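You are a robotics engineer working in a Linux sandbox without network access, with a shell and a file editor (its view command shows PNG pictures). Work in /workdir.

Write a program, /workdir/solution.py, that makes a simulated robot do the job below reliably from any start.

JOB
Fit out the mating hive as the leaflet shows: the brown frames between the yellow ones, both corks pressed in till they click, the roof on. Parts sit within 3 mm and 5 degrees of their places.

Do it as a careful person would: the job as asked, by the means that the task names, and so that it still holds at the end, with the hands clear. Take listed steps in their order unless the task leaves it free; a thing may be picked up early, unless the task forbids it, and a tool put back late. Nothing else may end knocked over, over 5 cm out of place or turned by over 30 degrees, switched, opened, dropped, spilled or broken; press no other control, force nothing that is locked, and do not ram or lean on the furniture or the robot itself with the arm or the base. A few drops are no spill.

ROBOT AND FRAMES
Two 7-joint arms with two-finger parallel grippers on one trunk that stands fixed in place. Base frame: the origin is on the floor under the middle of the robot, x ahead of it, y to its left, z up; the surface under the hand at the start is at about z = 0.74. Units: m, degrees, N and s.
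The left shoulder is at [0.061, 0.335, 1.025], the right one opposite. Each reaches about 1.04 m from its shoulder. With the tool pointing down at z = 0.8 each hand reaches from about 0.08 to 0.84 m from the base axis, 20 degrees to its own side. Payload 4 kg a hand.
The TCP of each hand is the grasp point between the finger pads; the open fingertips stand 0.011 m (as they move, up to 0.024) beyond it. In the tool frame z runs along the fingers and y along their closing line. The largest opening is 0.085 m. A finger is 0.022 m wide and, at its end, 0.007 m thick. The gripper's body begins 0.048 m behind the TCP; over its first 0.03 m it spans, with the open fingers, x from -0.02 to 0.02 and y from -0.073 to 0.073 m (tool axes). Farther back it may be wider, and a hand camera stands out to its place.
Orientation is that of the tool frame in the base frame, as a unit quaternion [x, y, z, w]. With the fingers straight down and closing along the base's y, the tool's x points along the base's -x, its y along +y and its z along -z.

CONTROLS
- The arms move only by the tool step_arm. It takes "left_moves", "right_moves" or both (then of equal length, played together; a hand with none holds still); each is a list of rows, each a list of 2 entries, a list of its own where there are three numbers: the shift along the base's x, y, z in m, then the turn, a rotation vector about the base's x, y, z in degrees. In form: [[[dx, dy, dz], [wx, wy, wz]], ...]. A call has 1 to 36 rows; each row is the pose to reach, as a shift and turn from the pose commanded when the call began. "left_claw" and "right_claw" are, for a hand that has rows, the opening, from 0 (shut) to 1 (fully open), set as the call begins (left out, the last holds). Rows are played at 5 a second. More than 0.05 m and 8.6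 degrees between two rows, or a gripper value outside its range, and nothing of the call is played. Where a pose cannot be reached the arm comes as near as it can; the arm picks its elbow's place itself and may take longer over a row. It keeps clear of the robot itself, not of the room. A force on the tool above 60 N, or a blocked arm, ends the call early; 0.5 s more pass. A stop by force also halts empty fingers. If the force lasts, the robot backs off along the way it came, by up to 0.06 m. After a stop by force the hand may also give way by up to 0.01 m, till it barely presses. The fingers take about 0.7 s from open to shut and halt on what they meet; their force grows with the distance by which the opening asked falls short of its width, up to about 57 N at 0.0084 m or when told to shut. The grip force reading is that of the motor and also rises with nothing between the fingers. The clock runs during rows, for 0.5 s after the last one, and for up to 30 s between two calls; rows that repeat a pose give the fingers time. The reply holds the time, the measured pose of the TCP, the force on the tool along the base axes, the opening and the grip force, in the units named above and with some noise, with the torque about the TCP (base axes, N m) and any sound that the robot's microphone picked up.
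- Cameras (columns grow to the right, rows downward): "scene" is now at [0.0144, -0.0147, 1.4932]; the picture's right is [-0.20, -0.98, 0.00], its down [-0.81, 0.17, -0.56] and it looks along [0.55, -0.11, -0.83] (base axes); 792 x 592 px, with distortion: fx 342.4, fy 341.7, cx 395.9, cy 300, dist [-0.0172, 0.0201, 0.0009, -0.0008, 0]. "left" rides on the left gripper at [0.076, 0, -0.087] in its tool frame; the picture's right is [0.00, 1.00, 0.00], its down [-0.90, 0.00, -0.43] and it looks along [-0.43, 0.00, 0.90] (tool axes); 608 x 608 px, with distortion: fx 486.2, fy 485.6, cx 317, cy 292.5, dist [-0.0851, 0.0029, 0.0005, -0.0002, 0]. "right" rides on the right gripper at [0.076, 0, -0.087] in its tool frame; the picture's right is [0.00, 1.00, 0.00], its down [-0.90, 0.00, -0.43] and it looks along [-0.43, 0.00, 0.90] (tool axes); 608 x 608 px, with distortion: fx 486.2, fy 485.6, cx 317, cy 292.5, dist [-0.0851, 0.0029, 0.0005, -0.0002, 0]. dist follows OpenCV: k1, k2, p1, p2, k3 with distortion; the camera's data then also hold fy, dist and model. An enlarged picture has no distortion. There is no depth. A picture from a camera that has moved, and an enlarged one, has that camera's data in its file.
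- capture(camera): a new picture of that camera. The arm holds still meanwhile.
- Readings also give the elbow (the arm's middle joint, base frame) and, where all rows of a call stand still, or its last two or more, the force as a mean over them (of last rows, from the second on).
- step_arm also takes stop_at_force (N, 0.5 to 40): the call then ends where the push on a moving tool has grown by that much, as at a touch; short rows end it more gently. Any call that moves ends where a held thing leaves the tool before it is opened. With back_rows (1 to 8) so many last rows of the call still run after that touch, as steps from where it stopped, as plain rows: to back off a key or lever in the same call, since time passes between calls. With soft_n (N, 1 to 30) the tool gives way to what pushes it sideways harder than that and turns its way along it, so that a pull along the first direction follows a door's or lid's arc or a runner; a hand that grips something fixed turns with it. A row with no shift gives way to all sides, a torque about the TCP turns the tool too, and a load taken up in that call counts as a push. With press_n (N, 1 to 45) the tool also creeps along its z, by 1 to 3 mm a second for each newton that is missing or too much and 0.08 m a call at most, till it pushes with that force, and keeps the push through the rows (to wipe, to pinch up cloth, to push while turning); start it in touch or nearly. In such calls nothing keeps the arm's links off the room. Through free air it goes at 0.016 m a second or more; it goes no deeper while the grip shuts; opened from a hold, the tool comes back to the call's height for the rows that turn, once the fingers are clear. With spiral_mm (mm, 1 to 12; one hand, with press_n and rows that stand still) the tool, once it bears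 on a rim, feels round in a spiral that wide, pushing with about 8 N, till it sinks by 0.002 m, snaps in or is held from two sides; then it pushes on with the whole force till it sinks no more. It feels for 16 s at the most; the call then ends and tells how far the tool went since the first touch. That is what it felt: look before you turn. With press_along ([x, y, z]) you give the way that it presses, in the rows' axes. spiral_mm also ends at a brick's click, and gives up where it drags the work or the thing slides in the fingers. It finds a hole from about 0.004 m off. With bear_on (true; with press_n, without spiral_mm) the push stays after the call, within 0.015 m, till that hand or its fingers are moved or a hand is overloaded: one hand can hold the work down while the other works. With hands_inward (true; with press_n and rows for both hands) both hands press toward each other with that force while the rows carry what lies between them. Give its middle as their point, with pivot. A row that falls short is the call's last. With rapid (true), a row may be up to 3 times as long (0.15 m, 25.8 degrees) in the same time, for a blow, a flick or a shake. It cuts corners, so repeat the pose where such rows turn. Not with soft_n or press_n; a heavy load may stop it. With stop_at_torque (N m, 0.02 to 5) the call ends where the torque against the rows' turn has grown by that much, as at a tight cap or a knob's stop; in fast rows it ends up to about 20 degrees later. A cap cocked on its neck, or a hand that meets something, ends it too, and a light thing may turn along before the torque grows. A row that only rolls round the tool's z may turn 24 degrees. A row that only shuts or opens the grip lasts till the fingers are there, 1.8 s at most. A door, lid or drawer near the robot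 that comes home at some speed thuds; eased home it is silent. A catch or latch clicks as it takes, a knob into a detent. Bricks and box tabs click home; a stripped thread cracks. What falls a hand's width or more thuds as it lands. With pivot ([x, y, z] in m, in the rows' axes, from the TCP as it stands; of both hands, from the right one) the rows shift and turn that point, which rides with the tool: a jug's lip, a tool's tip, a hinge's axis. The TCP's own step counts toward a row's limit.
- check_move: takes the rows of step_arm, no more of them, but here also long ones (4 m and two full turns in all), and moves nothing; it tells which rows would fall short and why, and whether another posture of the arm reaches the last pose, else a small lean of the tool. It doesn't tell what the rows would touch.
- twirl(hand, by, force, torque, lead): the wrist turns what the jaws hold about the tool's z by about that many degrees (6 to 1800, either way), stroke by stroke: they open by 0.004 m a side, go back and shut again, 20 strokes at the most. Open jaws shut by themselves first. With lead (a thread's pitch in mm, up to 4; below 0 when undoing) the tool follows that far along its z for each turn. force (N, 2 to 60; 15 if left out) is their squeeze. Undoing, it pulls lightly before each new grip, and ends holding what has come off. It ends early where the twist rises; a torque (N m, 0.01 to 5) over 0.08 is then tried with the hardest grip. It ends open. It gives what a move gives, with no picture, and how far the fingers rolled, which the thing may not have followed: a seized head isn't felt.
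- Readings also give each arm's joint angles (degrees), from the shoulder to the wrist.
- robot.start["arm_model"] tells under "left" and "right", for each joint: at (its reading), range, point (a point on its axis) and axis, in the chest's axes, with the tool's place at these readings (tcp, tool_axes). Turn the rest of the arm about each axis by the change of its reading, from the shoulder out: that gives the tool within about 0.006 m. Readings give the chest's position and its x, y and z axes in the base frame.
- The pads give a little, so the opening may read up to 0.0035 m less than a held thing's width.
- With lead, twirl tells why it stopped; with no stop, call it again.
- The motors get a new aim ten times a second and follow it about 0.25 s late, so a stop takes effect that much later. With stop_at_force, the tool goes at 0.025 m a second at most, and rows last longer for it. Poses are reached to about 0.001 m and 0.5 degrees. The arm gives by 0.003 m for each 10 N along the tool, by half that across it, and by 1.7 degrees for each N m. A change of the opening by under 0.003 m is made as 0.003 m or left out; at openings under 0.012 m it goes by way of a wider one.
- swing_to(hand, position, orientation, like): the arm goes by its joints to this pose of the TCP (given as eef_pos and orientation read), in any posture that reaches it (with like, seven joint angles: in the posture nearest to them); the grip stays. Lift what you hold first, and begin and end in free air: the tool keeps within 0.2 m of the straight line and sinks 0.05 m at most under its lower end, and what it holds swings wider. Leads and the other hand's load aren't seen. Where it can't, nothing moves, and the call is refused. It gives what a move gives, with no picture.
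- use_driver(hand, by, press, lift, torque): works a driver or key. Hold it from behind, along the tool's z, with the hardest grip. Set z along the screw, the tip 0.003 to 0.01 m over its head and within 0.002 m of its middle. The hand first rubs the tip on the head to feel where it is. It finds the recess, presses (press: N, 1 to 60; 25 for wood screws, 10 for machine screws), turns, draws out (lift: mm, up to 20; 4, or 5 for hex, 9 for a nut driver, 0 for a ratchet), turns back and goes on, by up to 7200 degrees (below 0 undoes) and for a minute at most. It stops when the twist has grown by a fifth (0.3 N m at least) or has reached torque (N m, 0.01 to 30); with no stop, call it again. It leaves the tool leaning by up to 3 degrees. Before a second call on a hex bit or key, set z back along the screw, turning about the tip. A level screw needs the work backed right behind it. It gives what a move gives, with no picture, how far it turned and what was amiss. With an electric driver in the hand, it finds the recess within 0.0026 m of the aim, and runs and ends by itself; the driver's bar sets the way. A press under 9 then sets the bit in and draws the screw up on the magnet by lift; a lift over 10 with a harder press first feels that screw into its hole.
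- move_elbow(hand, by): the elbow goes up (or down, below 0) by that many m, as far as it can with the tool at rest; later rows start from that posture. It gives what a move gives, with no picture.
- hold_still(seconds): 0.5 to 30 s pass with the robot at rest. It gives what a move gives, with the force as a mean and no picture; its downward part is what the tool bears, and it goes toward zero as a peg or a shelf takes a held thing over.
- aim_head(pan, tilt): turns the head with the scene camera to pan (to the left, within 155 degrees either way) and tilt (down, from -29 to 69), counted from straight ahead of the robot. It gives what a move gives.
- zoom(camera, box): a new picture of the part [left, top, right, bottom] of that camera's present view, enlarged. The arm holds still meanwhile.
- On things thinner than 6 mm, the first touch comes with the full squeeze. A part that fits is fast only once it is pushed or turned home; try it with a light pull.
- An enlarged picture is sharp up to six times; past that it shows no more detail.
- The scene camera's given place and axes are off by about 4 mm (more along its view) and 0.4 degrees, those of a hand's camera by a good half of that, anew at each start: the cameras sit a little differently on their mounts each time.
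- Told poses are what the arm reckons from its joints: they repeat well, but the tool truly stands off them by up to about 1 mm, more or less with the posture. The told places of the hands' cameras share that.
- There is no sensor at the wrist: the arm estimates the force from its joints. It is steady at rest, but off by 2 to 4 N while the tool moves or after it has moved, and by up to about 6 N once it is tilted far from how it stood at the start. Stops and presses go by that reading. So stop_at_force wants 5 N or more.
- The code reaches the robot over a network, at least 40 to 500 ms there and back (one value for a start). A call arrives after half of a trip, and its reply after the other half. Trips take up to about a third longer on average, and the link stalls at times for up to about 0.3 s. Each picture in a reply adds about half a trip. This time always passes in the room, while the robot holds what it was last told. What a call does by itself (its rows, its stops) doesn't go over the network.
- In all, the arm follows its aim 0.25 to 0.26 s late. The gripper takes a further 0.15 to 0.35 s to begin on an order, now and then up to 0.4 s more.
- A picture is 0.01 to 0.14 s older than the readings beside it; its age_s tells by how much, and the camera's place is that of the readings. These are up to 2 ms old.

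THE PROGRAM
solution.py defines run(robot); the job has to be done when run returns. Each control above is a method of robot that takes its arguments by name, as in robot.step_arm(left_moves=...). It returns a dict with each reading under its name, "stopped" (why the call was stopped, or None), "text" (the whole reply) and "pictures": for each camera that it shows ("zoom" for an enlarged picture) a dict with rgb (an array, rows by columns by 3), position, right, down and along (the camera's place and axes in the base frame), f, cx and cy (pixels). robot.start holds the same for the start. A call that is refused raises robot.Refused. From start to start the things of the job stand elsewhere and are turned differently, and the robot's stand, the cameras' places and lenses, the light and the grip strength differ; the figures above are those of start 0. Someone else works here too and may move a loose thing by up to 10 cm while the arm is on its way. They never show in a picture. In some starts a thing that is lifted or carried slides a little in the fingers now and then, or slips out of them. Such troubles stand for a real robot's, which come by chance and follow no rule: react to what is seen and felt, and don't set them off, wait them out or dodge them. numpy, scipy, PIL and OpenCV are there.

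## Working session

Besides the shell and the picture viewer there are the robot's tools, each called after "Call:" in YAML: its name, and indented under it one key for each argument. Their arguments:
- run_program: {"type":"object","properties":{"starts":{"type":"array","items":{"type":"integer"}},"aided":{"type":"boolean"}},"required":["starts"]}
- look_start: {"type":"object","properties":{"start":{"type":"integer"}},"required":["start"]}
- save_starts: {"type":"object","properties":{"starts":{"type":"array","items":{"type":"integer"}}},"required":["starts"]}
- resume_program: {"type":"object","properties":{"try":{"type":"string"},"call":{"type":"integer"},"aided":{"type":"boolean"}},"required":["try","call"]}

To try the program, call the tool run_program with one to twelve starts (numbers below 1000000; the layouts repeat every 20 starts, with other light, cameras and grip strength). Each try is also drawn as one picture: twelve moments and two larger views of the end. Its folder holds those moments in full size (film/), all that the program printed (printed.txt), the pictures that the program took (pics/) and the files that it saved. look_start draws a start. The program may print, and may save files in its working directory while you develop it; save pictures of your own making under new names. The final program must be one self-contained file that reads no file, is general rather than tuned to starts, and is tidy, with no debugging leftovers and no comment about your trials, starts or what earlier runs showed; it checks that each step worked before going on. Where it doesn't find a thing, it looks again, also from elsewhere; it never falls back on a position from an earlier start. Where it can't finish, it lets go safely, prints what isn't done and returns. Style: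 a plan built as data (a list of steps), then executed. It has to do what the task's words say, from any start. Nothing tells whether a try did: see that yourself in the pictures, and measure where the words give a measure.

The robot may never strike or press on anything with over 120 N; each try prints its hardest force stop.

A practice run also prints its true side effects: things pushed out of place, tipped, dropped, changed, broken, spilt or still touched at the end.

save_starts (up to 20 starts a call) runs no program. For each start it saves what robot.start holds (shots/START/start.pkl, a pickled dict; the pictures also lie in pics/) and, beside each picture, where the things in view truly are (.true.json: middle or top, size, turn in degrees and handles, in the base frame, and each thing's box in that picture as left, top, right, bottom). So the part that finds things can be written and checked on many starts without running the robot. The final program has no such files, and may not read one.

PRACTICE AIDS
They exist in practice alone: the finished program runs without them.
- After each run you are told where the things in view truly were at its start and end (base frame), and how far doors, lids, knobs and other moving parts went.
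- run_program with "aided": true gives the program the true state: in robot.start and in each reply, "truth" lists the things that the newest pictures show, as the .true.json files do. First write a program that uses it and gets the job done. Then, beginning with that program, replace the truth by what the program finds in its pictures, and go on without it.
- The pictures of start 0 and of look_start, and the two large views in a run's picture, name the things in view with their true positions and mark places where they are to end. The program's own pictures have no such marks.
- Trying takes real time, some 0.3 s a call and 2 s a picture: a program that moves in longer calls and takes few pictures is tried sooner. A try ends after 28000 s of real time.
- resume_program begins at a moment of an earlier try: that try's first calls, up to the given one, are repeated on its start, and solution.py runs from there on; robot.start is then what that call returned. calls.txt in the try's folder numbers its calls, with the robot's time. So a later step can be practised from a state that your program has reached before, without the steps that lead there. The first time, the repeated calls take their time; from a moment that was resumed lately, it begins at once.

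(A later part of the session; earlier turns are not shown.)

```bash
cd /workdir && cat src/55_route.py src/70_plan.py
```

```text
# ---------------------------------------------------------------------------------------------
# Choosing hands, grasps and ways
# ---------------------------------------------------------------------------------------------

CARRYING_HEIGHT = TABLE + 0.15
MEETING_POINT = (0.42, 0.0, 1.04)
DROPS = (2 * MM, 4 * MM, 6 * MM)
LETTING_GO = 4


def clearance(bodies, obstacles, fine=True):
    """The least room between two lists of (shape, pose), up to 30 mm; by their hulls unless fine."""
    least = 30 * MM
    for (shape, T), (other, U) in itertools.product(bodies, obstacles):
        if np.linalg.norm(apply(T, shape.middle) - apply(U, other.middle)) > shape.radius + other.radius + least:
            continue
        for a, b, relative in ((shape, other, inverse(U) @ T), (other, shape, inverse(T) @ U)):
            points = apply(relative, a.skeleton)
            rough = b.hull_distance(points)
            if rough.min() < least:
                least = min(least, b.distance(points[rough < least]).min() if fine or b is shape else rough.min())
    return least


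def gripper(tool, gap_mm):
    return [(shape, tool) for shape in gripper_shapes(round(gap_mm))]


def lowest(bodies):
    return min(apply(T, shape.corners)[:, 2].min() for shape, T in bodies)


def placed(things):
    return [(thing.shape, thing.pose) for thing in things]


@dataclass(eq=False)
class Option:
    """One hand and grasp for a part at one place, to which the hand comes straight down from `rise` above.

    The hand treats the part as if it stood at `place @ alike`: turned so that it looks the same, or swivelled.
    """
    hand: Hand
    grasp: Grasp
    part: Thing
    place: np.ndarray
    alike: np.ndarray
    swivel: float
    rise: float
    obstacles: list
    taking: bool
    drop: float = 0.0

    @property
    def tool(self):
        return self.place @ self.alike @ self.grasp.tool

    @property
    def opening(self):
        """The gap (mm) with which the fingers come or go."""
        hold = self.grasp.hold
        return hold.width + (hold.play + 0.55 * abs(self.swivel) if self.taking else LETTING_GO)

    @property
    def in_hand(self):
        """The part's pose in the tool's frame once the fingers have shut."""
        return inverse(self.grasp.askew(np.clip(self.swivel, -8, 8)) @ self.grasp.tool)

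    def spans(self, gap):
        """Whether shut fingers that stand so far apart have the part between them."""
        return -2.5 < gap / MM - self.grasp.hold.width < 2.5 + min(abs(self.swivel), 12) / 2

    @cached_property
    def strain(self):
        return self.grasp.cost / 2 + abs(self.swivel) / 15 + max(self.hand.strain(raised(self.tool, h)) for h in (0, self.rise))

    @cached_property
    def crowding(self):
        """A cost for the lack of room round the hand; infinite where it would strike something."""
        def room(height):
            return clearance(gripper(raised(self.tool, height), self.opening), self.obstacles)

        def cost(tight, enough):
            return 1.5 * max(0.0, 1 - tight / enough) ** 2

        hand = gripper(self.tool, self.opening)
        if lowest(hand) < TABLE + 2 * MM or clearance(hand[1:], [(self.part.shape, self.place)]) < 3 * MM:
            return np.inf
        tight = room(0.0)
        if self.taking and tight < 1 * MM:
            return np.inf
        above = min(room(height) for height in (0.02, 0.05, 0.1))
        tight = min(above, tight)
        if self.taking or tight > 1 * MM:
            return cost(tight, 10 * MM) if tight > 1 * MM else np.inf
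        self.drop = next((drop for drop in DROPS if room(drop) > 0), DROPS[-1])
        tight = min(above, room(self.drop))
        return self.drop / (8 * MM) + cost(tight, 3 * MM) if tight > -1.5 * MM else np.inf


def options(part, place, hands, obstacles, rise=None):
    """The ways, easiest first, to take a part from a pose or, given a rise, to put it there."""
    taking = rise is None
    rise = max(0.1, CARRYING_HEIGHT - lowest([(part.shape, place)])) if taking else rise
    found = []
    for hand, grasp, alike in itertools.product(hands, part.kind.grasps, part.kind.turns):
        for swivel in grasp.hold.swivels if taking else (0,):
            found.append(Option(hand, grasp, part, place, alike @ grasp.askew(swivel), swivel, rise, obstacles, taking))
    return sorted((option for option in found if option.strain < np.inf), key=lambda option: option.strain)


def cheapest(pairs, extra=lambda take, put: 0.0):
    """The pair of options that costs least, or None.  Room is worked out only where it may matter."""
    best, least = None, np.inf
    for take, put in sorted(pairs, key=lambda pair: pair[0].strain + pair[1].strain):
        cost = take.strain + put.strain
        if cost >= least:
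            break
        for more in (lambda: put.crowding, lambda: take.crowding, lambda: extra(take, put)):
            cost += more() if cost < least else 0.0
        if cost < least:
            best, least = (take, put), cost
    return best


def by_one_hand(takes, puts):
    return cheapest([(take, put) for take in takes for put in puts if take.hand is put.hand and take.grasp is put.grasp])


def meeting(take, put):
    """The pose at which one hand offers a part to the other: both lean toward it, each from its own side."""
    a, b = take.grasp.tool[:3, 2], put.grasp.tool[:3, 2]
    rotation = Rotation.align_vectors([-UP, (0, -take.hand.side, 0)], unit([a + b, a - b]))[0].as_matrix()
    return pose(MEETING_POINT - rotation @ put.grasp.pinch[:3, 3], rotation)


def from_hand_to_hand(takes, puts):
    def awkwardness(take, put):
        T = meeting(take, put)
        giving, taking = T @ take.grasp.tool, T @ put.grasp.tool
        strain = take.hand.strain(giving) + max(put.hand.strain(taking @ shift(z=-back)) for back in (0, 0.08))
        if strain == np.inf:
            return strain
        room = clearance(*(gripper(o.grasp.tool, o.grasp.hold.width + o.grasp.hold.play * (o is put)) for o in (take, put)))
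        return strain + max(0.0, 1 - room / (8 * MM)) if room > 1 * MM else np.inf

    return cheapest([(take, put) for take in takes for put in puts
                     if take.hand is not put.hand and take.grasp.tool[:3, 2] @ put.grasp.tool[:3, 2] < 0.6], awkwardness)


def free_spots(part, yaws, things):
    """Upright poses on the table, in among the things, where there is room for a part; the nearest first."""
    rim = ConvexHull([thing.middle[:2] for thing in things + [part]]).equations
    spots = [(x, y) for x in np.arange(0.26, 0.7, 0.02) for y in np.arange(-0.4, 0.4, 0.02)
             if (rim[:, :2] @ (x, y) + rim[:, 2]).max() < 0]
    for (x, y), yaw in itertools.product(sorted(spots, key=lambda spot: np.hypot(spot[0] - 0.35, spot[1])), yaws):
        spot = shift(x, y, TABLE) @ turn("z", yaw)
        if clearance([(part.shape, spot)], placed(things), fine=False) > 20 * MM:
            yield spot


def by_way_of_table(part, takes, puts, hands, things):
    """Options for moving a part to a free spot from which another grasp or hand can fit it."""
    for spot in free_spots(part, [heading(T[:, 0]) for T in (puts[0].place, takes[0].place)], things):
        if by_one_hand(options(part, spot, hands, placed(things)), puts):
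            if pair := by_one_hand(takes, options(part, spot, hands, placed(things), CARRYING_HEIGHT - TABLE)):
                return pair
    return None


def into_the_open(part, hands, obstacles):
    """How shut fingertips can draw a flat thing out of a tight spot: the hand, its touching pose and the shift."""
    touch = apply(part.pose, np.array(part.kind.back) * MM)
    downhill = -part.pose[:2, 2]
    fingers = gripper_shapes(0)[0]
    stances = []
    for hand, lean, bearing, spin in itertools.product(hands, (0, 8, 16, 24, 32), range(0, 360, 30), range(0, 360, 30)):
        T = turn("z", bearing) @ turn("y", lean) @ pointing_down(spin - bearing)
        tip = apply(T, fingers.corners)
        tip = tip[tip @ part.pose[:3, 1] < (tip @ part.pose[:3, 1]).min() + 1 * MM].mean(0)
        T = pose(touch - tip) @ T
        strain = max(hand.strain(T), hand.strain(raised(T, 0.12))) + lean / 40
        if strain < np.inf and (lean or not bearing):
            stances.append((strain, hand, T))
    stances = [(hand, T) for _, hand, T in sorted(stances, key=lambda stance: stance[0])
               if all(clearance(gripper(raised(T, h), 0), obstacles) > 3 * MM for h in (0, 0.03, 0.08))]
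    for length, bearing in itertools.product((0.03, 0.06, 0.09, 0.12, 0.15), range(0, 360, 20)):
        along = turn("z", bearing)[:3, 0]
        steps = [pose(along * part_way) for part_way in np.arange(length, 0, -0.015)]
        if along[:2] @ unit(downhill) > 0.9 or any(clearance([(part.shape, S @ part.pose)], obstacles) < 6 * MM for S in steps):
            continue
        takes = options(part, steps[0] @ part.pose, hands, obstacles)
        if any(take.strain + take.crowding < 1.8 for take in takes if take.strain < 1.8):
            for hand, T in stances:
                if all(hand.strain(S @ T) < np.inf and clearance(gripper(S @ T, 0), obstacles) > 3 * MM for S in steps):
                    return hand, T, steps[0]
    return None


def way(hand, goal, load, obstacles):
    """Stops that lead to a goal: straight up, across at a height that clears everything, and straight down."""
    def bodies(T):
        return gripper(T, hand.gap / MM) + [(shape, T @ offset) for shape, offset in load]

    def lifted(T, height):
        T = raised(T, max(0.0, height - T[2, 3]))
        inward = shift(*unit(np.r_[(hand.shoulder - T[:3, 3])[:2], 0]) * 0.02)
        for _ in range(6):
            T = inward @ T if hand.strain(T) == np.inf else T
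        return T

    start = hand.aim
    for margin, height in itertools.product((20 * MM, 6 * MM), np.arange(min(start[2, 3], goal[2, 3]), 1.22, 0.03)):
        first, last = lifted(start, height), lifted(goal, height)
        crossing = [first] + hand.line(first, last, 0.03, 12)
        if all(hand.reaches(T) for T in crossing[1:]) and all(clearance(bodies(T), obstacles, False) > margin for T in crossing):
            return [first, last, goal]
    raise Trouble(f"no clear way for the {hand.name} hand")


# ---------------------------------------------------------------------------------------------
# The plan
# ---------------------------------------------------------------------------------------------

@dataclass(frozen=True)
class Step:
    """Fit a part in a base, at a place in the base's frame, by way of points above that place (all in mm)."""
    part: str
    base: str
    place: tuple
    way_in: tuple
    clicks: bool = False


def down(*heights):
    return tuple((0, 0, height) for height in heights)


PLAN = [
    Step("entrance gate", "hive", (-30, -72.3, 12), ((0, -8, 125), (0, 0, 43))),
    Step("queen grid", "hive", (47, 0, 12), down(130, 106)),
    Step("feeder", "hive", (78.6, 0, 12), down(120)),
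    Step("float", "feeder", (0, 0, 3), down(125, 105)),
    Step("first brown frame", "hive", (-48, 0, 20), down(120, 19)),
    Step("second brown frame", "hive", (-12, 0, 20), down(120, 19)),
    Step("first yellow frame", "hive", (-83.5, 0, 20), down(120, 19)),
    Step("second yellow frame", "hive", (23.6, 0, 20), down(120, 19)),
    Step("crown board", "hive", (0, 0, 124), down(30, 8)),
    Step("first cork", "crown board", (-79, 0, 0), down(35, 14), clicks=True),
    Step("second cork", "crown board", (79, 0, 0), down(35, 14), clicks=True),
    Step("roof", "hive", (0, 0, 114), down(55, 24)),
]

KINDS = {
    "leaflet": LEAFLET, "hive": HIVE, "roof": ROOF, "frame holder": HOLDER, "crown board": BOARD, "feeder": FEEDER,
    "float": FLOAT, "entrance gate": GATE, "gate rest": REST, "first cork": CORK, "second cork": CORK, "queen grid": GRID,
    "first brown frame": BROWN_FRAME, "second brown frame": BROWN_FRAME,
    "first yellow frame": YELLOW_FRAME, "second yellow frame": YELLOW_FRAME,
}


def get_bearings(rig, bench, things):
    """Clear the view, learn how the cameras sit and find everything on the table."""
    hive, holder, grid = things["hive"], things["frame holder"], things["queen grid"]
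    frames = [thing for thing in things.values() if thing.kind in (BROWN_FRAME, YELLOW_FRAME)]
    for part, offset in zip(frames + [grid], [shift(x * MM, 0, 20 * MM) for x in HOLDER_NOTCHES] + [GRID_IN_HOLDER]):
        part.carrier, part.offset = holder, offset
    for hand in rig.hands:
        hand.swing_home()
    rig.call("aim_head", pan=0, tilt=54)
    rig.scene = rig.capture("scene")
    learn_cast([rig.scene], [])
    bench.find(things["leaflet"], [rig.scene], WHOLE_TABLE)
    views = bench.survey()
    bench.locate([hive], views)
    for hand in rig.hands:
        bench.calibrate(hand, hive)
    bench.calibrate_scene(hive)
    bench.locate([thing for thing in things.values() if thing.carrier is None and thing.kind is not LEAFLET], views)
    bench.tell_apart(frames, views)


def run(robot):
    rig = Rig(robot)
    things = {name: Thing(name, kind) for name, kind in KINDS.items()}
    bench = Bench(rig, list(things.values()))
    fitter = Fitter(rig, bench)
    to_do = list(PLAN)
    try:
        get_bearings(rig, bench, things)
        while to_do:
            step = to_do[0]
            seat = Seat(things[step.base], pose(np.array(step.place) * MM), step.way_in, step.clicks)
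            if not fitter.install(things[step.part], seat):
                break
            to_do.pop(0)
        bench.park()
    except Trouble as trouble:
        print(trouble)
    print("Not done: " + ", ".join(step.part for step in to_do) if to_do else "The hive is fitted out.")
```

```bash
cd /workdir && cat src/60_handling.py dev/harness.py dev/lib.py dev/show.py build.sh
```

```text
# ---------------------------------------------------------------------------------------------
# Taking, passing on and fitting parts
# ---------------------------------------------------------------------------------------------

MOVES_PER_STEP = 10
SIDESTEPS = ((0, 0), (0, 0), (0.8, 0), (-0.8, 0), (0, 1), (0, -1))
SLIDES = [shift(x * MM, 0, z * MM) @ turn("y", angle) for x, z, angle in
          ((0, 0, 0), (0, 5, 0), (0, 0, 7), (0, 0, -7), (5, 0, 0), (-5, 0, 0), (0, 5, 14), (0, 5, -14))]


@dataclass(eq=False)
class Seat:
    """Where a part belongs, in or on a base, and the points above it (mm) at which it is lined up."""
    base: Thing
    offset: np.ndarray
    way_in: tuple
    clicks: bool = False

    @property
    def pose(self):
        return self.offset if self.base is None else self.base.pose @ self.offset

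    def miss(self, part):
        """How far a part is from this seat: the distance of its middle, and the angle."""
        angle = min(apart(self.pose @ alike, part.pose)[1] for alike in part.kind.turns)
        if not part.kind.symmetry:
            angle = np.degrees(np.arccos(min(1.0, self.pose[:3, 2] @ part.pose[:3, 2])))
        return np.linalg.norm(apply(self.pose, part.shape.middle) - part.middle), angle


class Fitter:
    """Moves one part at a time from wherever it is to its seat."""

    def __init__(self, rig, bench):
        self.rig, self.bench = rig, bench

    def install(self, part, seat):
        """Keep making the next useful move until the part is seen to sit right.  Tells whether it does."""
        for _ in range(MOVES_PER_STEP):
            try:
                self.bench.locate([thing for thing in part.stack + seat.base.stack if thing.lost]) if any(
                    thing.lost for thing in part.stack + seat.base.stack) else None
                if self.advance(part, seat):
                    return True
            except Trouble as trouble:
                print(f"{part.name}: {trouble}")
                self.back_off()
        return False

    def advance(self, part, seat):
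        """Fit the part if there is a way, or else move it to where there will be one."""
        hands, things = self.rig.hands, self.bench.others(part)
        takes = [part.carrier.grip] if part.held else options(part, part.pose, hands, placed(things))
        puts = options(part, seat.pose, hands, placed(things), seat.way_in[0][2] * MM)
        if pair := by_one_hand(takes, puts):
            self.take(pair[0])
        elif pair := from_hand_to_hand(takes, puts):
            self.take(pair[0])
            self.hand_over(*pair)
        elif takes and puts and part.kind.lies and (pair := by_way_of_table(part, takes, puts, hands, things)):
            self.take(pair[0])
            self.put(pair[1], Seat(None, pair[1].place, ((0, 0, pair[1].rise / MM), (0, 0, 15))))
            return False
        else:
            raise Trouble("no hand can bring it to its place")
        self.put(pair[1], seat)
        if seat.clicks:
            self.sits(part, seat, pair[1].hand)
            self.press(part, pair[1])
        return self.sits(part, seat, pair[1].hand)

    def back_off(self):
        """After trouble: let go of nothing, lift the hands clear and note what has slipped."""
        for hand in self.rig.hands:
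            if hand.grip and not hand.holding:
                part, hand.grip = hand.grip.part, None
                part.pass_to(None)
                part.lost = True
            lift = CARRYING_HEIGHT - lowest(gripper(hand.pose, hand.gap / MM) + (placed([hand.grip.part]) if hand.grip else []))
            if lift > 0:
                hand.lift(lift)

    def take(self, option):
        hand, part = option.hand, option.part
        if hand.grip is option:
            return
        self.bench.park(hand)
        hand.set_gap(option.opening * MM)
        self.bench.travel(hand, raised(option.tool, option.rise))
        planned = option.place
        for height in (25 * MM, None):
            self.bench.confirm(part, [self.rig.capture(hand.name)])
            if np.any(np.array(apart(planned, part.pose)) > (12 * MM, 8)):
                raise Trouble("it lies elsewhere than was thought")
            option.place = part.pose
            if height and hand.feel(raised(option.tool, height)):
                raise Trouble("the hand met something on its way down")
        if hand.feel(raised(option.tool, 24 * MM), option.tool) and apart(hand.pose, option.tool)[0] > 2 * MM:
            raise Trouble("the fingers met something on their way down")
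        self.pinch(option)
        hand.lift(option.rise)
        self.require_hold(hand)

    def pinch(self, option):
        hand, part = option.hand, option.part
        hand.set_gap(0.0)
        if not option.spans(hand.gap):
            hand.set_gap(option.opening * MM)
            raise Trouble("the fingers did not close on it")
        hand.grip, part.carrier, part.offset = option, hand, option.in_hand

    def require_hold(self, hand):
        if not hand.holding:
            raise Trouble("it slipped out of the fingers")

    def see_held(self, part, views, bases=()):
        """Measure how a part sits in the fingers, along with what it is to go into."""
        self.require_hold(part.carrier)
        pinch = part.carrier.grip.grasp.pinch
        guesses = [(part.pose, FINE)] + [(part.pose @ pinch @ slide @ inverse(pinch), COARSE) for slide in SLIDES]
        if self.bench.best_fit([part], views, guesses)[0] < CONVINCING:
            raise Trouble("it cannot be made out between the fingers")
        if bases:
            self.bench.confirm(bases[0], views[::-1])
            self.bench.measure(list(bases[::-1]) + [part], views, FINE[1:])

    def hand_over(self, take, put):
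        giver, taker, part = take.hand, put.hand, take.part
        meet = meeting(take, put)
        self.bench.travel(giver, meet @ take.grasp.tool)
        self.see_held(part, [self.rig.capture(giver.name), self.rig.zoom(part.middle, 0.1)])
        giver.move(meet @ inverse(part.offset))
        receive = Option(taker, put.grasp, part, meet, np.eye(4), 0, 0.0, [], True)
        taker.set_gap(receive.opening * MM)
        self.bench.travel(taker, receive.tool @ shift(z=-0.08))
        try:
            taker.move(receive.tool @ shift(z=-0.03), step=0.02)
            self.see_held(part, [self.rig.capture(hand.name) for hand in (giver, taker)])
            receive.place = part.pose
            if taker.feel(receive.tool @ shift(z=-0.029), receive.tool):
                raise Trouble("the hands met")
            self.require_hold(giver)
            self.pinch(receive)
        except Trouble:
            taker.move(taker.aim @ shift(z=-0.08), step=0.02)
            raise
        giver.grip = None
        giver.set_gap((take.grasp.hold.width + take.grasp.hold.play) * MM)
        giver.move(giver.aim @ shift(z=-0.07), step=0.015)
        self.bench.park(taker)
        self.require_hold(taker)

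    def put(self, option, seat):
        hand, part = option.hand, option.part
        bases = seat.base.stack if seat.base else []

        def tool(point):
            return seat.pose @ pose(np.array(point) * MM) @ option.alike @ inverse(part.offset)

        def line_up(point):
            for _ in range(3):
                views = [self.rig.capture(hand.name), self.rig.zoom((part.middle + seat.pose[:3, 3]) / 2, 0.15)]
                self.see_held(part, views, bases)
                distance, angle = apart(hand.pose @ part.offset, tool(point) @ part.offset)
                if apart(planned, seat.pose)[0] > 15 * MM:
                    raise Trouble(f"the {bases[-1].name} stands elsewhere than was thought")
                if distance < 3 * MM and angle < 2:
                    return
                hand.move(tool(point), step=0.01)

        planned = seat.pose
        self.bench.park(hand)
        self.bench.travel(hand, tool(seat.way_in[0]))
        bottom = option.drop / MM - 0.5
        for point, following in zip(seat.way_in, seat.way_in[1:] + ((0, 0, bottom),)):
            for sidestep in SIDESTEPS:
                line_up(point)
                start, goal = (tool(np.add(p, (*sidestep, 0))) for p in (point, following))
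                if not hand.feel(start, start, goal) or (hand.pose - goal)[2, 3] < (7 if seat.clicks else 2) * MM:
                    break
                self.require_hold(hand)
                hand.lift((start - hand.aim)[2, 3])
            else:
                raise Trouble("it does not go in")
        self.require_hold(hand)
        part.carrier, hand.grip = seat.base, None
        part.pose, part.lie = seat.pose @ option.alike, np.eye(4)
        hand.set_gap(option.opening * MM)
        hand.lift(0.08)

    def press(self, part, option):
        """Push a part down with shut fingertips, harder and harder, until it clicks."""
        hand = option.hand
        hand.set_gap(0.0)
        top = apply(part.pose, (0, 0, part.shape.high[2]))
        touch = pose(top, hand.aim[:3, :3]) @ shift(z=-fingertip(0.0))
        hand.move(raised(touch, 12 * MM), step=0.02)
        self.rig.sounds = ""
        hand.feel(raised(touch, -8 * MM))
        for _ in range(12):
            if "snap" in self.rig.sounds or "click" in self.rig.sounds or hand.force > 50:
                break
            hand.follow([raised(hand.aim, -depth * MM) for depth in (1, 2, 2)])
        hand.lift((touch - hand.aim)[2, 3] + 0.06)
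        hand.set_gap(FULL_GAP)

    def sits(self, part, seat, hand):
        """Look whether a part that has been let go sits as it should."""
        self.bench.confirm(part, [self.rig.capture(hand.name), self.rig.zoom(seat.pose[:3, 3] + 0.05 * UP, 0.15)])
        distance, angle = seat.miss(part)
        return distance < 2.7 * MM and angle < 4


# ===== development harness (not part of the final program) =====
import pickle, time, traceback, builtins
LOG = []; FITS = []; PICS = []; TRUTH = {}; STATE = {}
TRUE_NAME = {"hive": "mating hive", "roof": "hive roof", "feeder": "syrup feeder", "float": "feeder float", "first cork": "feed hole cork",
             "second cork": "feed hole cork", "first brown frame": "comb frame", "second brown frame": "comb frame",
             "first yellow frame": "foundation frame", "second yellow frame": "foundation frame"}
def log(*a): LOG.append(" ".join(str(x) for x in a))
def print(*a):
    log("PRINT", *a); builtins.print("[%d]" % STATE.get("calls", 0), *a)
def f1(v, k=1): return "(" + ",".join(("%." + str(k) + "f") % x for x in v) + ")"
_call = Rig.call
def call(self, control, **kw):
    before = {h.name: h.aim for h in self.hands}
    try: r = _call(self, control, **kw)
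    except Trouble as t:
        log("REFUSED", t); raise
    STATE["calls"] = STATE.get("calls", 0) + 1
    if r.get("truth") and r.get("pictures"):
        tr = r["truth"]; tr = tr.get("things", tr) if isinstance(tr, dict) else tr
        TRUTH["now"] = tr
    s = "#%d t%.0f %s" % (STATE["calls"], self.reading["time_s"], control)
    if control == "step_arm":
        h = [h for h in self.hands if h.name + "_moves" in kw][0]; rows = kw[h.name + "_moves"]
        goal = pose(before[h.name][:3, 3] + rows[-1][0], Rotation.from_rotvec(rows[-1][1], degrees=True).as_matrix() @ before[h.name][:3, :3])
        s = s[:-8] + "%s n%d d%s %s at%s err%s %.1fdeg F%s gap%.1f" % (h.name[0].upper(), len(rows), f1(np.array(rows[-1][0]) / MM), " ".join("%s=%s" % (k.split("_")[-1], np.round(v, 2)) for k, v in kw.items() if "moves" not in k),
             f1(h.pose[:3, 3] / MM, 0), f1((h.pose - goal)[:3, 3] / MM), apart(h.pose, goal)[1], f1(h.read("wrist_force"), 0), h.gap / MM)
        if len(rows) > 3 and np.linalg.norm(rows[-1][0]) > 0.1: s += " j" + f1(h.read("joint angles"), 0)
        if r["stopped"]: s += " STOP " + str(r["stopped"])
        extra = {k: v for k, v in r.items() if not k.startswith(("left", "right", "chest", "head")) and k not in ("time_s", "stopped", "text", "pictures", "truth") and not k.startswith("stopped")}
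        if extra: s += " " + str(extra)
        if "press_n" in kw and not STATE.get("told"): STATE["told"] = 1; s += "\n" + r["text"]
    elif control == "hold_still" and kw["seconds"] == 0.5 or control in ("capture", "zoom"): return r
    else: s += " " + str(kw.get("camera", kw.get("hand", "")))
    log(s); return r
Rig.call = call
_view = Rig.view
def view(self, camera, picture):
    v = _view(self, camera, picture); v.index = len(PICS)
    PICS.append(dict(camera=camera, call=STATE["calls"], reading={k: x for k, x in self.reading.items() if k not in ("pictures", "text")}, truth=TRUTH.get("now")))
    return v
Rig.view = view
def off_truth(t):
    c = [x for x in TRUTH.get("now") or [] if x["name"] == TRUE_NAME.get(t.name, t.name)]
    if not c: return ""
    x = min(c, key=lambda x: np.linalg.norm(np.array(x["centre"]) - t.middle))
    return " e" + f1((t.middle - x["centre"]) / MM) + ("/%.1f" % (wrap(2 * (heading(t.pose[:, 0]) - x["yaw"])) / 2) if t.kind.symmetry else "")
_measure = Bench.measure
def snapshot(bench): return [(t.name, t.pose, getattr(t.carrier, "name", None), t.lie) for t in bench.things if t.known]
def measure(self, things, views, tolerances=FINE, more=()):
    before = [t.pose for t in things]; snap = snapshot(self)
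    sc = _measure(self, things, views, tolerances, more)
    FITS.append(dict(names=[t.name for t in things], before=snap, state=snapshot(self), views=[(v.index, v.nudge, v.mount.error, v.mount.cast) for v in views]))
    def one(t, b, s):
        out = "%s %.2f mv%.1f/%.1f%s" % (t.name, s, np.linalg.norm(apply(b, t.shape.middle) - t.middle) / MM, apart(b, t.pose)[1], off_truth(t))
        if t.held:
            g = t.carrier.grip.grasp; six = twist(inverse(g.pinch) @ g.tool @ t.offset @ g.pinch)
            out += " inhand" + f1(np.r_[six[:3] / MM, np.degrees(six[3:])])
        return out
    log("   fit%d tol%g" % (len(FITS) - 1, tolerances[0]), " | ".join(one(*x) for x in zip(things, before, sc)))
    return sc
Bench.measure = measure
_search = search
def search(thing, *a):
    r = _search(thing, *a)
    log("   search", thing.name, "%.2f" % r[0], "" if r[1] is None else f1(r[1][:3, 3] / MM, 0) + " %.0f" % heading(r[1][:, 0])); return r
_install = Fitter.install
def install(self, part, seat):
    log("=====", part.name); ok = _install(self, part, seat)
    if part.known and seat.base.known:
        log("===== done", part.name, ok, "miss %.1f mm %.1f deg" % (seat.miss(part)[0] / MM, seat.miss(part)[1]))
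    return ok
Fitter.install = install
def _tell(name):
    inner = getattr(Fitter, name)
    def outer(self, o, *a):
        log("  >", name, o.hand.name, "tilt %.0f strain %.1f crowd %.1f drop %.0f swivel %d" % (np.degrees(np.arccos(-o.tool[2, 2].clip(-1, 1))), o.strain, o.__dict__.get("crowding", -1), o.drop / MM, o.swivel))
        return inner(self, o, *a)
    setattr(Fitter, name, outer)
_tell("take"); _tell("put")
_run = run
def run(robot):
    t0 = time.process_time()
    try: _run(robot)
    except Exception:
        builtins.print(traceback.format_exc()[-1500:]); log(traceback.format_exc())
    finally:
        log("cpu %.0f s" % (time.process_time() - t0))
        open("log.txt", "w").write("\n".join(LOG) + "\n")
        pickle.dump(dict(fits=FITS, pics=PICS), open("fits.pkl", "wb"))
import json, glob, pickle, time, sys, os
from types import SimpleNamespace as NS
for f in sorted(glob.glob('/workdir/src/*.py')): exec(compile(open(f).read(),f,'exec'))
np.set_printoptions(suppress=True,linewidth=160)
exec('def load'+open('/workdir/dev/dims.py').read().split('def load')[1])
TKINDS={'mating hive':HIVE,'frame holder':HOLDER,'foundation frame':YELLOW_FRAME,'comb frame':BROWN_FRAME,'queen grid':GRID,'syrup feeder':FEEDER,'feeder float':FLOAT,'entrance gate':GATE,'crown board':BOARD,'hive roof':ROOF,'feed hole cork':CORK,'gate rest':REST,'leaflet':LEAFLET}
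def true_pose(t):
    k=TKINDS[t['name']]; mid=k.shape.middle.copy()
    if t['name']=='leaflet': mid[1]=0
    return shift(*t['centre'])@turn('z',t['yaw'])@turn('x',t['tilt'] if t['name']=='entrance gate' else 0)@shift(*-mid)
def truth(s):
    T={}
    for c in ['scene','left','right']:
        for t in json.load(open(f'/workdir/shots/{s}/pics/000_{c}.true.json'))['things']:
            if t['name'] in TKINDS: T[(t['name'],tuple(t['centre']))]=t
    out=[]
    for t in T.values():
        o=T_(TKINDS[t['name']].shape,true_pose(t)); o.name=t['name']; out.append(o)
    return out
def start_views(s):
    d=pickle.load(open(f'/workdir/shots/{s}/start.pkl','rb'))
    V={c:View(c,p,Mount()) for c,p in d['pictures'].items()}
    bl=[(sh,pose(d[h+'_eef_pos'],Rotation.from_quat(d[h+'_orientation']).as_matrix())) for h in ('left','right') for sh in gripper_shapes(85)]
    for c,v in V.items(): v.blockers=bl; v.name=f'{s}{c}'
    return V,d
LEAF={0:(0.879,-0.179,-91),1:(0.837,0.039,-82),3:(0.819,0.001,-85),5:(0.887,0.066,-93),6:(0.836,-0.104,-90),7:(0.833,-0.089,-90),10:(0.929,0.035,-82),13:(0.843,-0.026,-87),14:(0.936,-0.056,-95),16:(0.903,-0.115,-88),17:(0.808,-0.099,-88),19:(0.945,-0.001,-98),9:(0.799,0,-78)}
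_truth=truth
def truth(s):
    s%=20; out=_truth(s); names=[t.name for t in out]
    def add(name,c,yaw,tilt=0):
        if name not in names:
            o=T_(TKINDS[name].shape,true_pose(dict(name=name,centre=c,yaw=yaw,tilt=tilt))); o.name=name; out.append(o)
    if s in LEAF: add('leaflet',[*LEAF[s][:2],0.873],LEAF[s][2])
    if s==19: add('entrance gate',[0.757,0.043,0.745],150,67)
    if s==16: add('frame holder',[0.679,0.124,0.802],-90)
    return out
class FakeRobot:
    class Refused(Exception): pass
def survey_views(s):
    recs=pickle.load(open(f'/workdir/survey/{s}/survey.pkl','rb'))
    files=[f[:-4] for f in sorted(glob.glob(f'/workdir/survey/{s}/*.png')) if '/000_' not in f]
    rb=FakeRobot(); rb.start=pickle.load(open(f'/workdir/shots/{s}/start.pkl','rb')); rig=Rig(rb); V=[]
    for r,f in zip(recs,files):
        d=json.load(open(f+'.json')); d['rgb']=cv2.imread(f+'.png')[:,:,::-1]; rig.reading=r['reading']
        v=rig.view(r['camera'],d); v.name=f'{s} '+f.split('/')[-1]; V.append(v)
    return rig,V
SURVEYED=[0,1,3,5,6,7,10,13,14,16,17,19]
class Run:
    def __init__(s,name):
        s.dir=glob.glob(f'/workdir/runs/{name}*')[0]; d=pickle.load(open(s.dir+'/fits.pkl','rb')); s.fits,s.pics=d['fits'],d['pics']
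        s.files=sorted([f[:-4] for f in glob.glob(s.dir+'/pics/*.png') if '/000_' not in f],key=lambda f:int(f.split('/')[-1].split('_')[0]))
        rb=FakeRobot(); rb.start=pickle.load(open('/workdir/shots/0/start.pkl','rb')); rb.start['chest position']=s.pics[0]['reading']['chest position']; s.rig=Rig(rb)
    def view(s,i,nudge=None,error=None,cast=None):
        f=s.files[i]; d=json.load(open(f+'.json')); d['rgb']=cv2.imread(f+'.png')[:,:,::-1]; s.rig.reading=s.pics[i]['reading']
        v=s.rig.view(s.pics[i]['camera'],d); v.name='%s #%d'%(f.split('/')[-1],s.pics[i]['call'])
        if nudge is not None: v.nudge=nudge; v.mount.error=error; v.mount.cast=cast
        return v
    def fit(s,n,key='state'):
        F=s.fits[n]; V=[s.view(*x) for x in F['views']]; th={}
        for name,T,c,lie in F[key]:
            th[name]=t=Thing(name,KINDS[name]); t.offset=T; t.lie=lie
        for name,T,c,lie in F[key]:
            if c in th: th[name].pass_to(th[c])
            elif c:
                h=[h for h in s.rig.hands if h.name==c][0]; th[name].pass_to(h); k=KINDS[name]
                g=min(k.grasps,key=lambda g:(lambda a:a[0]/MM+a[1])(apart(inverse(g.tool),th[name].offset))); h.grip=NS(grasp=g,part=th[name],swivel=0,in_hand=inverse(g.tool))
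        return Bench(s.rig,list(th.values())),[th[n] for n in F['names']],V
# show.py run cols size fit[:view]... -> /tmp/show.png (crop round the fitted things)
exec(open('/workdir/dev/lib.py').read())
R=Run(sys.argv[1]); cols=int(sys.argv[2]); size=int(sys.argv[3]); ims=[]
for a in sys.argv[4:]:
    if a[0]=='p':
        i=min(range(len(R.pics)),key=lambda i:abs(R.pics[i]['call']-int(a[1:]))); v=R.view(i); im=cv2.imread(R.files[i]+'.png'); k=size/max(im.shape[:2]); im=cv2.resize(im,None,fx=k,fy=k,interpolation=cv2.INTER_AREA); cv2.putText(im,v.name,(4,14),0,0.5,(0,255,255),1); ims.append(im); continue
    n,_,k=a.partition(':'); b,things,V=R.fit(int(n))
    for v in ([V[int(k)]] if k else V):
        px=v.project(apply(things[-1].pose,things[-1].shape.corners)); lo=np.clip(px.min(0)-25,0,v.size-40); hi=np.clip(px.max(0)+25,40,v.size); sc=min(4,size/(hi-lo).max())
        im=overlay(v,things,sc,[t for t in b.things if t not in things]); lo,hi=(lo*sc).astype(int),(hi*sc).astype(int)
        im=im[lo[1]:hi[1],lo[0]:hi[0]].copy(); cv2.putText(im,f'fit{n} '+v.name,(4,14),0,0.5,(0,255,255),1); ims.append(im)
montage(ims,cols,'/tmp/show.png')
#!/bin/bash
# build.sh [extra files]: dev build with harness;  build.sh final: the plain program
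cd /workdir
if [ "$1" = final ]; then cat src/*.py > solution.py; else cat src/*.py dev/harness.py "$@" > solution.py; fi
python3 -c "import ast;ast.parse(open('solution.py').read())" && wc -l solution.py
```

```bash
cd /workdir && ls runs/010_start0 && for s in 0 2 5; do echo "######## $s"; grep -n -m1 "PRINT" runs/010_start$s/log.txt; n=$(grep -n -m1 "PRINT" runs/010_start$s/log.txt | cut -d: -f1); sed -n "$((n-9)),$((n+6))p" runs/010_start$s/log.txt | cut -c1-260; done
```

```text
calls.txt
film
film.png
fits.pkl
log.txt
pics
printed.txt
solution.py
######## 0
190:PRINT first brown frame: the left hand was stopped on its way up (stopped in row 8 (left hand): the held thing left the tool; the commanded pose is now the measured one)
#158 t392 swing_to right
#159 t393 L n1 d(0.0,0.0,0.0) claw=0.35 at(280,550,1120) err(0.2,0.1,-0.1) 0.5deg F(-0,-0,0) gap29.7
#160 t397 L n12 d(262.2,-238.7,-115.6)  at(543,311,1004) err(0.6,-0.1,-0.2) 0.2deg F(-2,-1,-0) gap29.7 j(12,19,12,93,-3,59,-8)
   fit71 tol1.5 frame holder 0.56 mv0.8/0.1 e(1.0,1.2,0.2)/-0.1 | first brown frame 0.87 mv0.7/0.3 e(0.4,0.4,-0.3)/-0.0
#163 t406 L n33 d(0.5,-0.3,-105.4) force=8.0 at(542,311,899) err(-0.1,0.1,-0.4) 0.2deg F(-1,1,0) gap29.7 j(11,26,11,103,-4,42,-7)
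   fit72 tol1.5 frame holder 0.57 mv0.3/0.1 e(0.7,1.2,0.2)/-0.1 | first brown frame 0.83 mv0.5/0.1 e(-0.1,0.5,-0.2)/-0.1
#166 t412 L n16 d(-0.4,0.1,-24.8) force=8.0 at(542,311,874) err(0.1,0.2,-0.7) 0.3deg F(-0,-1,0) gap29.7
#167 t414 L n1 d(0.0,0.0,0.0) claw=0.0 at(542,311,874) err(0.2,0.2,-0.1) 0.2deg F(-0,-1,1) gap20.1
#168 t416 L n11 d(0.0,0.0,129.8)  at(542,311,932) err(-0.2,0.2,-71.9) 0.2deg F(-1,-1,0) gap0.0 j(12,24,11,100,-4,47,-8) STOP stopped in row 8 (left hand): the held thing left the tool; the commanded pose is now the measured one
PRINT first brown frame: the left hand was stopped on its way up (stopped in row 8 (left hand): the held thing left the tool; the commanded pose is now the measured one)
#169 t419 L n13 d(-262.0,238.7,187.9)  at(280,550,1120) err(-0.5,0.1,0.3) 0.3deg F(-1,-0,-0) gap0.0 j(-14,-2,31,94,1,87,25)
#170 t422 swing_to left
   search first brown frame 0.00 
#177 t430 L n19 d(369.2,-528.4,-33.1)  at(649,21,1087) err(-0.1,-0.6,-0.2) 0.4deg F(0,1,0) gap0.0 j(25,30,-5,66,4,57,-2)
#178 t432 L n1 d(0.0,0.0,0.0) claw=1.0 at(649,21,1088) err(0.0,0.1,0.5) 0.3deg F(0,1,0) gap85.1
   search first brown frame 0.00 
######## 2
121:PRINT queen grid: it slipped out of the fingers
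#91 t212 L n10 d(-58.0,-292.3,-8.4)  at(617,-28,999) err(0.2,-0.8,-0.7) 0.2deg F(0,2,-2) gap8.0 j(35,45,2,48,2,78,-24)
   fit47 tol1.5 queen grid 0.66 mv0.3/0.3 e(0.4,0.3,0.3)/-0.3 inhand(-0.0,0.0,0.1,-0.2,0.2,0.0)
   fit48 tol1.5 hive 0.72 mv1.6/0.1 e(0.9,0.3,-0.1)/-0.2
   fit49 tol0.8 hive 0.72 mv0.1/0.0 e(0.9,0.4,-0.0)/-0.2 | queen grid 0.67 mv0.3/0.3 e(0.1,0.2,0.2)/-0.2 inhand(-0.1,0.1,0.1,-0.3,-0.0,-0.1)
#95 t217 L n17 d(1.3,-0.7,-23.6) force=8.0 at(618,-28,975) err(0.1,0.4,-0.6) 0.2deg F(-0,2,0) gap8.0
   fit50 tol1.5 queen grid 0.65 mv1.0/0.5 e(-0.4,0.0,-1.1)/-0.3 inhand(-0.3,-0.0,0.9,-0.1,-0.5,0.1)
   fit51 tol1.5 hive 0.73 mv0.1/0.0 e(1.0,0.4,0.1)/-0.2
   fit52 tol0.8 hive 0.73 mv0.0/0.0 e(1.0,0.5,0.1)/-0.2 | queen grid 0.65 mv0.3/0.2 e(-0.5,-0.0,-0.9)/-0.3 inhand(-0.3,0.0,0.7,-0.2,-0.7,-0.0)
#99 t223 L n35 d(0.0,-0.0,-105.6) force=8.0 at(617,-28,938) err(-0.4,0.4,68.3) 0.2deg F(-1,3,1) gap0.0 j(36,46,2,57,3,67,-25) STOP stopped in row 17 (left hand): the held thing left the tool; the commanded pose is now the measured one
PRINT queen grid: it slipped out of the fingers
#100 t228 L n21 d(-337.4,577.9,181.6)  at(279,550,1120) err(-0.6,0.1,0.0) 0.1deg F(-0,2,0) gap0.0 j(-11,-2,34,94,1,87,24)
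#101 t230 swing_to left
   search queen grid 0.00 
#108 t235 R n19 d(369.0,528.4,-33.1)  at(649,-21,1087) err(0.1,0.2,0.0) 0.2deg F(-0,-0,0) gap17.6 j(4,37,-48,65,36,62,-21)
#109 t237 R n1 d(0.0,0.0,0.0) claw=1.0 at(649,-21,1087) err(0.2,0.1,0.1) 0.2deg F(-0,-0,0) gap85.3
   search queen grid 0.00 
######## 5
158:PRINT feeder: the left hand was stopped on its way up (stopped in row 10 (left hand): the held thing left the tool; the commanded pose is now the measured one)
   search feeder 0.54 (420,408,740) 97
#113 t257 L n36 d(-0.9,-1.0,-124.2) force=8.0 at(390,406,874) err(0.4,0.2,0.2) 0.2deg F(-0,0,1) gap12.4 j(5,22,33,121,-27,47,-52)
#114 t258 L n1 d(-0.1,-0.1,-1.5) force=8.0 at(390,406,872) err(0.4,0.1,-0.3) 0.2deg F(0,-0,1) gap12.4
   fit74 tol1.5 feeder 0.51 mv0.7/0.2 e(0.1,-0.4,0.1)/0.7
   fit75 tol4 feeder 0.51 mv0.7/0.2 e(0.1,-0.4,0.1)/0.7
   search feeder 0.51 (420,408,740) 98
#117 t264 L n16 d(-0.2,-0.3,-24.3) force=8.0 at(390,406,848) err(0.1,0.1,0.5) 0.1deg F(0,-2,1) gap12.4
#118 t265 L n1 d(0.0,0.0,0.0) claw=0.0 at(390,406,848) err(0.1,0.0,0.4) 0.1deg F(1,-2,1) gap4.0
#119 t268 L n12 d(0.0,0.0,150.0)  at(390,406,953) err(-0.1,-0.1,-45.0) 0.2deg F(0,-1,2) gap0.0 j(10,13,36,114,-17,60,-63) STOP stopped in row 10 (left hand): the held thing left the tool; the commanded pose is now the measured one
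PRINT feeder: the left hand was stopped on its way up (stopped in row 10 (left hand): the held thing left the tool; the commanded pose is now the measured one)
#120 t271 L n13 d(-109.9,144.4,167.0)  at(279,550,1120) err(-0.7,0.4,0.0) 0.3deg F(1,1,0) gap0.0 j(-2,-2,42,94,1,87,24)
#121 t274 swing_to left
   search feeder 0.11 (374,456,740) 20
#128 t282 L n19 d(369.2,-528.8,-33.3)  at(650,20,1087) err(0.8,-1.0,0.1) 0.4deg F(2,-1,-1) gap0.0 j(21,30,-13,66,10,57,-6)
#129 t283 L n1 d(0.0,0.0,0.0) claw=1.0 at(650,21,1087) err(0.6,-0.6,-0.3) 0.2deg F(1,-1,-1) gap85.2
   search feeder 0.04 (791,-58,740) -3
```

```bash
cd /workdir && for s in 4 7 8; do echo "######## $s"; n=$(grep -n -m1 "slipped\|left the tool" runs/010_start$s/log.txt | cut -d: -f1); sed -n "$((n-7)),$((n+8))p" runs/010_start$s/log.txt | cut -c1-260; done
```

```text
######## 4
   fit16 tol1.5 entrance gate 0.68 mv0.4/0.1 e(-0.4,-1.1,0.5)/0.4
#39 t111 R n36 d(0.5,0.2,-123.6) force=8.0 at(349,67,794) err(0.1,0.1,0.1) 0.2deg F(-1,1,1) gap60.5 j(18,62,-62,90,51,64,81)
#40 t112 R n1 d(-0.0,-0.0,-1.5) force=8.0 at(349,67,793) err(-0.1,-0.1,0.5) 0.2deg F(-1,0,0) gap60.5
   fit17 tol1.5 entrance gate 0.64 mv0.7/0.1 e(0.2,-0.7,0.5)/0.5
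#43 t118 R n16 d(0.6,0.4,-25.1) force=8.0 at(350,67,768) err(0.5,-0.3,0.4) 0.1deg F(0,0,1) gap60.5
#44 t120 R n1 d(0.0,0.0,0.0) claw=0.0 at(350,67,768) err(0.1,-0.2,0.5) 0.1deg F(0,0,1) gap50.1
#45 t123 R n12 d(0.0,0.0,150.0)  at(350,67,918) err(-0.1,-0.3,0.2) 0.1deg F(-0,-1,-0) gap50.1 j(16,53,-69,83,41,78,86)
#46 t125 R n13 d(70.3,-100.4,120.3)  at(382,21,974) err(-38.5,54.5,-64.4) 47.4deg F(0,-0,-1) gap23.1 j(-9,47,-76,92,27,62,69) STOP stopped in row 7 (right hand): the held thing left the tool; the commanded pose is now the measured one {'heard': 'thud'}
PRINT entrance gate: the right hand did not get where it should (stopped in row 7 (right hand): the held thing left the tool; the commanded pose is now the measured one)
#47 t130 R n23 d(-101.5,-571.3,146.1)  at(280,-550,1120) err(-0.5,0.0,0.3) 0.2deg F(1,0,-0) gap0.0 j(-121,15,-93,92,15,89,7)
#48 t135 swing_to right
   search entrance gate 0.51 (359,-28,744) 130
  > take left tilt 8 strain 0.3 crowd 0.0 drop 0 swivel 0
#55 t144 L n1 d(0.0,0.0,0.0) claw=0.71 at(280,550,1120) err(-0.1,0.0,0.2) 0.0deg F(-1,0,2) gap60.5
#56 t149 L n23 d(99.5,-561.4,-201.9)  at(379,-11,918) err(-0.3,0.0,0.1) 0.2deg F(-2,1,-1) gap60.5 j(31,33,-32,93,28,63,66)
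   fit18 tol1.5 entrance gate 0.27 mv2.9/4.5 e(-1.3,-0.0,-5.5)/2.6
######## 7
#395 t840 R n36 d(2.0,0.1,-123.5) force=8.0 at(361,-439,861) err(-0.0,0.2,-0.5) 0.2deg F(-2,1,2) gap31.9 j(-10,18,12,126,-6,36,117)
#396 t841 R n1 d(0.0,-0.0,-1.4) force=8.0 at(361,-440,860) err(-0.1,-0.0,0.1) 0.2deg F(-3,0,3) gap31.9
   fit163 tol1.5 roof 0.61 mv0.3/0.1 e(1.8,1.5,0.6)/0.1
#399 t846 R n16 d(-0.3,0.0,-25.0) force=8.0 at(361,-440,835) err(-0.0,-0.1,0.2) 0.3deg F(-0,0,2) gap31.9
#400 t848 R n1 d(0.0,0.0,0.0) claw=0.0 at(360,-440,835) err(-0.2,0.0,0.1) 0.3deg F(-1,-1,1) gap16.0
#401 t851 R n12 d(0.0,0.0,150.2)  at(360,-439,986) err(-0.2,0.4,0.4) 0.3deg F(-2,-0,-2) gap16.0 j(-8,6,14,113,-2,62,113)
  > put right tilt 0 strain 0.0 crowd 0.0 drop 0 swivel 0
#402 t855 R n25 d(162.2,295.7,18.7)  at(477,-228,1015) err(-45.8,-84.0,11.1) 50.7deg F(-0,-1,-1) gap0.0 j(25,18,15,91,-5,71,-47) STOP stopped in row 18 (right hand): the held thing left the tool; the commanded pose is now the measured one
PRINT roof: the right hand did not get where it should (stopped in row 18 (right hand): the held thing left the tool; the commanded pose is now the measured one)
#403 t859 R n13 d(-197.0,-322.3,104.8)  at(280,-550,1120) err(-0.4,-0.2,-0.4) 0.2deg F(0,0,-0) gap0.0 j(-6,-2,38,94,1,87,24)
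#404 t861 swing_to right
   search roof 0.09 (344,-426,740) 124
#411 t869 R n19 d(369.1,528.4,-32.6)  at(649,-22,1087) err(0.0,-0.3,-0.2) 0.4deg F(-1,0,0) gap0.0 j(21,30,-12,66,8,56,-5)
#412 t870 R n1 d(0.0,0.0,0.0) claw=1.0 at(649,-22,1087) err(0.0,-0.4,0.3) 0.4deg F(-1,-0,0) gap84.7
   search roof 0.37 (825,-34,740) 90
PRINT roof: no hand can bring it to its place
######## 8
#40 t117 R n1 d(0.1,-0.1,-1.5) force=8.0 at(424,248,794) err(-0.5,0.3,0.7) 0.2deg F(1,1,-1) gap60.5
   fit17 tol1.5 entrance gate 0.54 mv0.2/0.1 e(-0.1,-0.6,0.6)/0.3
   fit18 tol4 entrance gate 0.55 mv0.2/0.1 e(-0.1,-0.6,0.6)/0.3
   search entrance gate 0.54 (455,239,744) -106
#43 t123 R n16 d(0.3,0.1,-25.1) force=8.0 at(425,248,768) err(-0.6,-0.0,0.0) 0.2deg F(1,0,-2) gap60.5
#44 t125 R n1 d(0.0,0.0,0.0) claw=0.0 at(425,248,768) err(-0.5,-0.0,0.4) 0.1deg F(2,0,-2) gap50.0
#45 t128 R n12 d(0.0,0.0,150.0)  at(425,248,918) err(-0.2,-0.2,0.2) 0.1deg F(-1,2,0) gap50.0 j(-111,-61,-140,35,-27,87,116)
#46 t131 R n13 d(-4.9,-277.0,115.8)  at(420,20,1013) err(0.3,49.5,-20.5) 15.3deg F(1,-2,2) gap22.1 j(-125,-25,-135,97,-53,71,113) STOP stopped in row 11 (right hand): the held thing left the tool; the commanded pose is now the measured one {'heard': 'thud'}
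PRINT entrance gate: the right hand did not get where it should (stopped in row 11 (right hand): the held thing left the tool; the commanded pose is now the measured one)
#47 t135 R n19 d(-140.3,-570.3,106.6)  at(280,-550,1120) err(0.0,-0.3,-0.4) 0.2deg F(2,0,0) gap0.0 j(-151,-6,-96,92,-6,88,36)
#48 t141 swing_to right
   search entrance gate 0.20 (476,100,744) -174
#55 t152 L n19 d(369.1,-528.8,-33.2)  at(649,21,1087) err(0.1,-0.5,0.0) 0.4deg F(1,-1,-0) gap85.3 j(19,30,-15,66,10,57,-6)
   search entrance gate 0.00 (525,145,744) -100
#58 t157 L n12 d(43.4,358.8,3.1)  at(692,381,1090) err(-0.5,0.5,0.2) 0.5deg F(-0,-0,0) gap85.3 j(-8,31,-5,60,3,69,-1)
   search entrance gate 0.01 (582,286,744) -94
```

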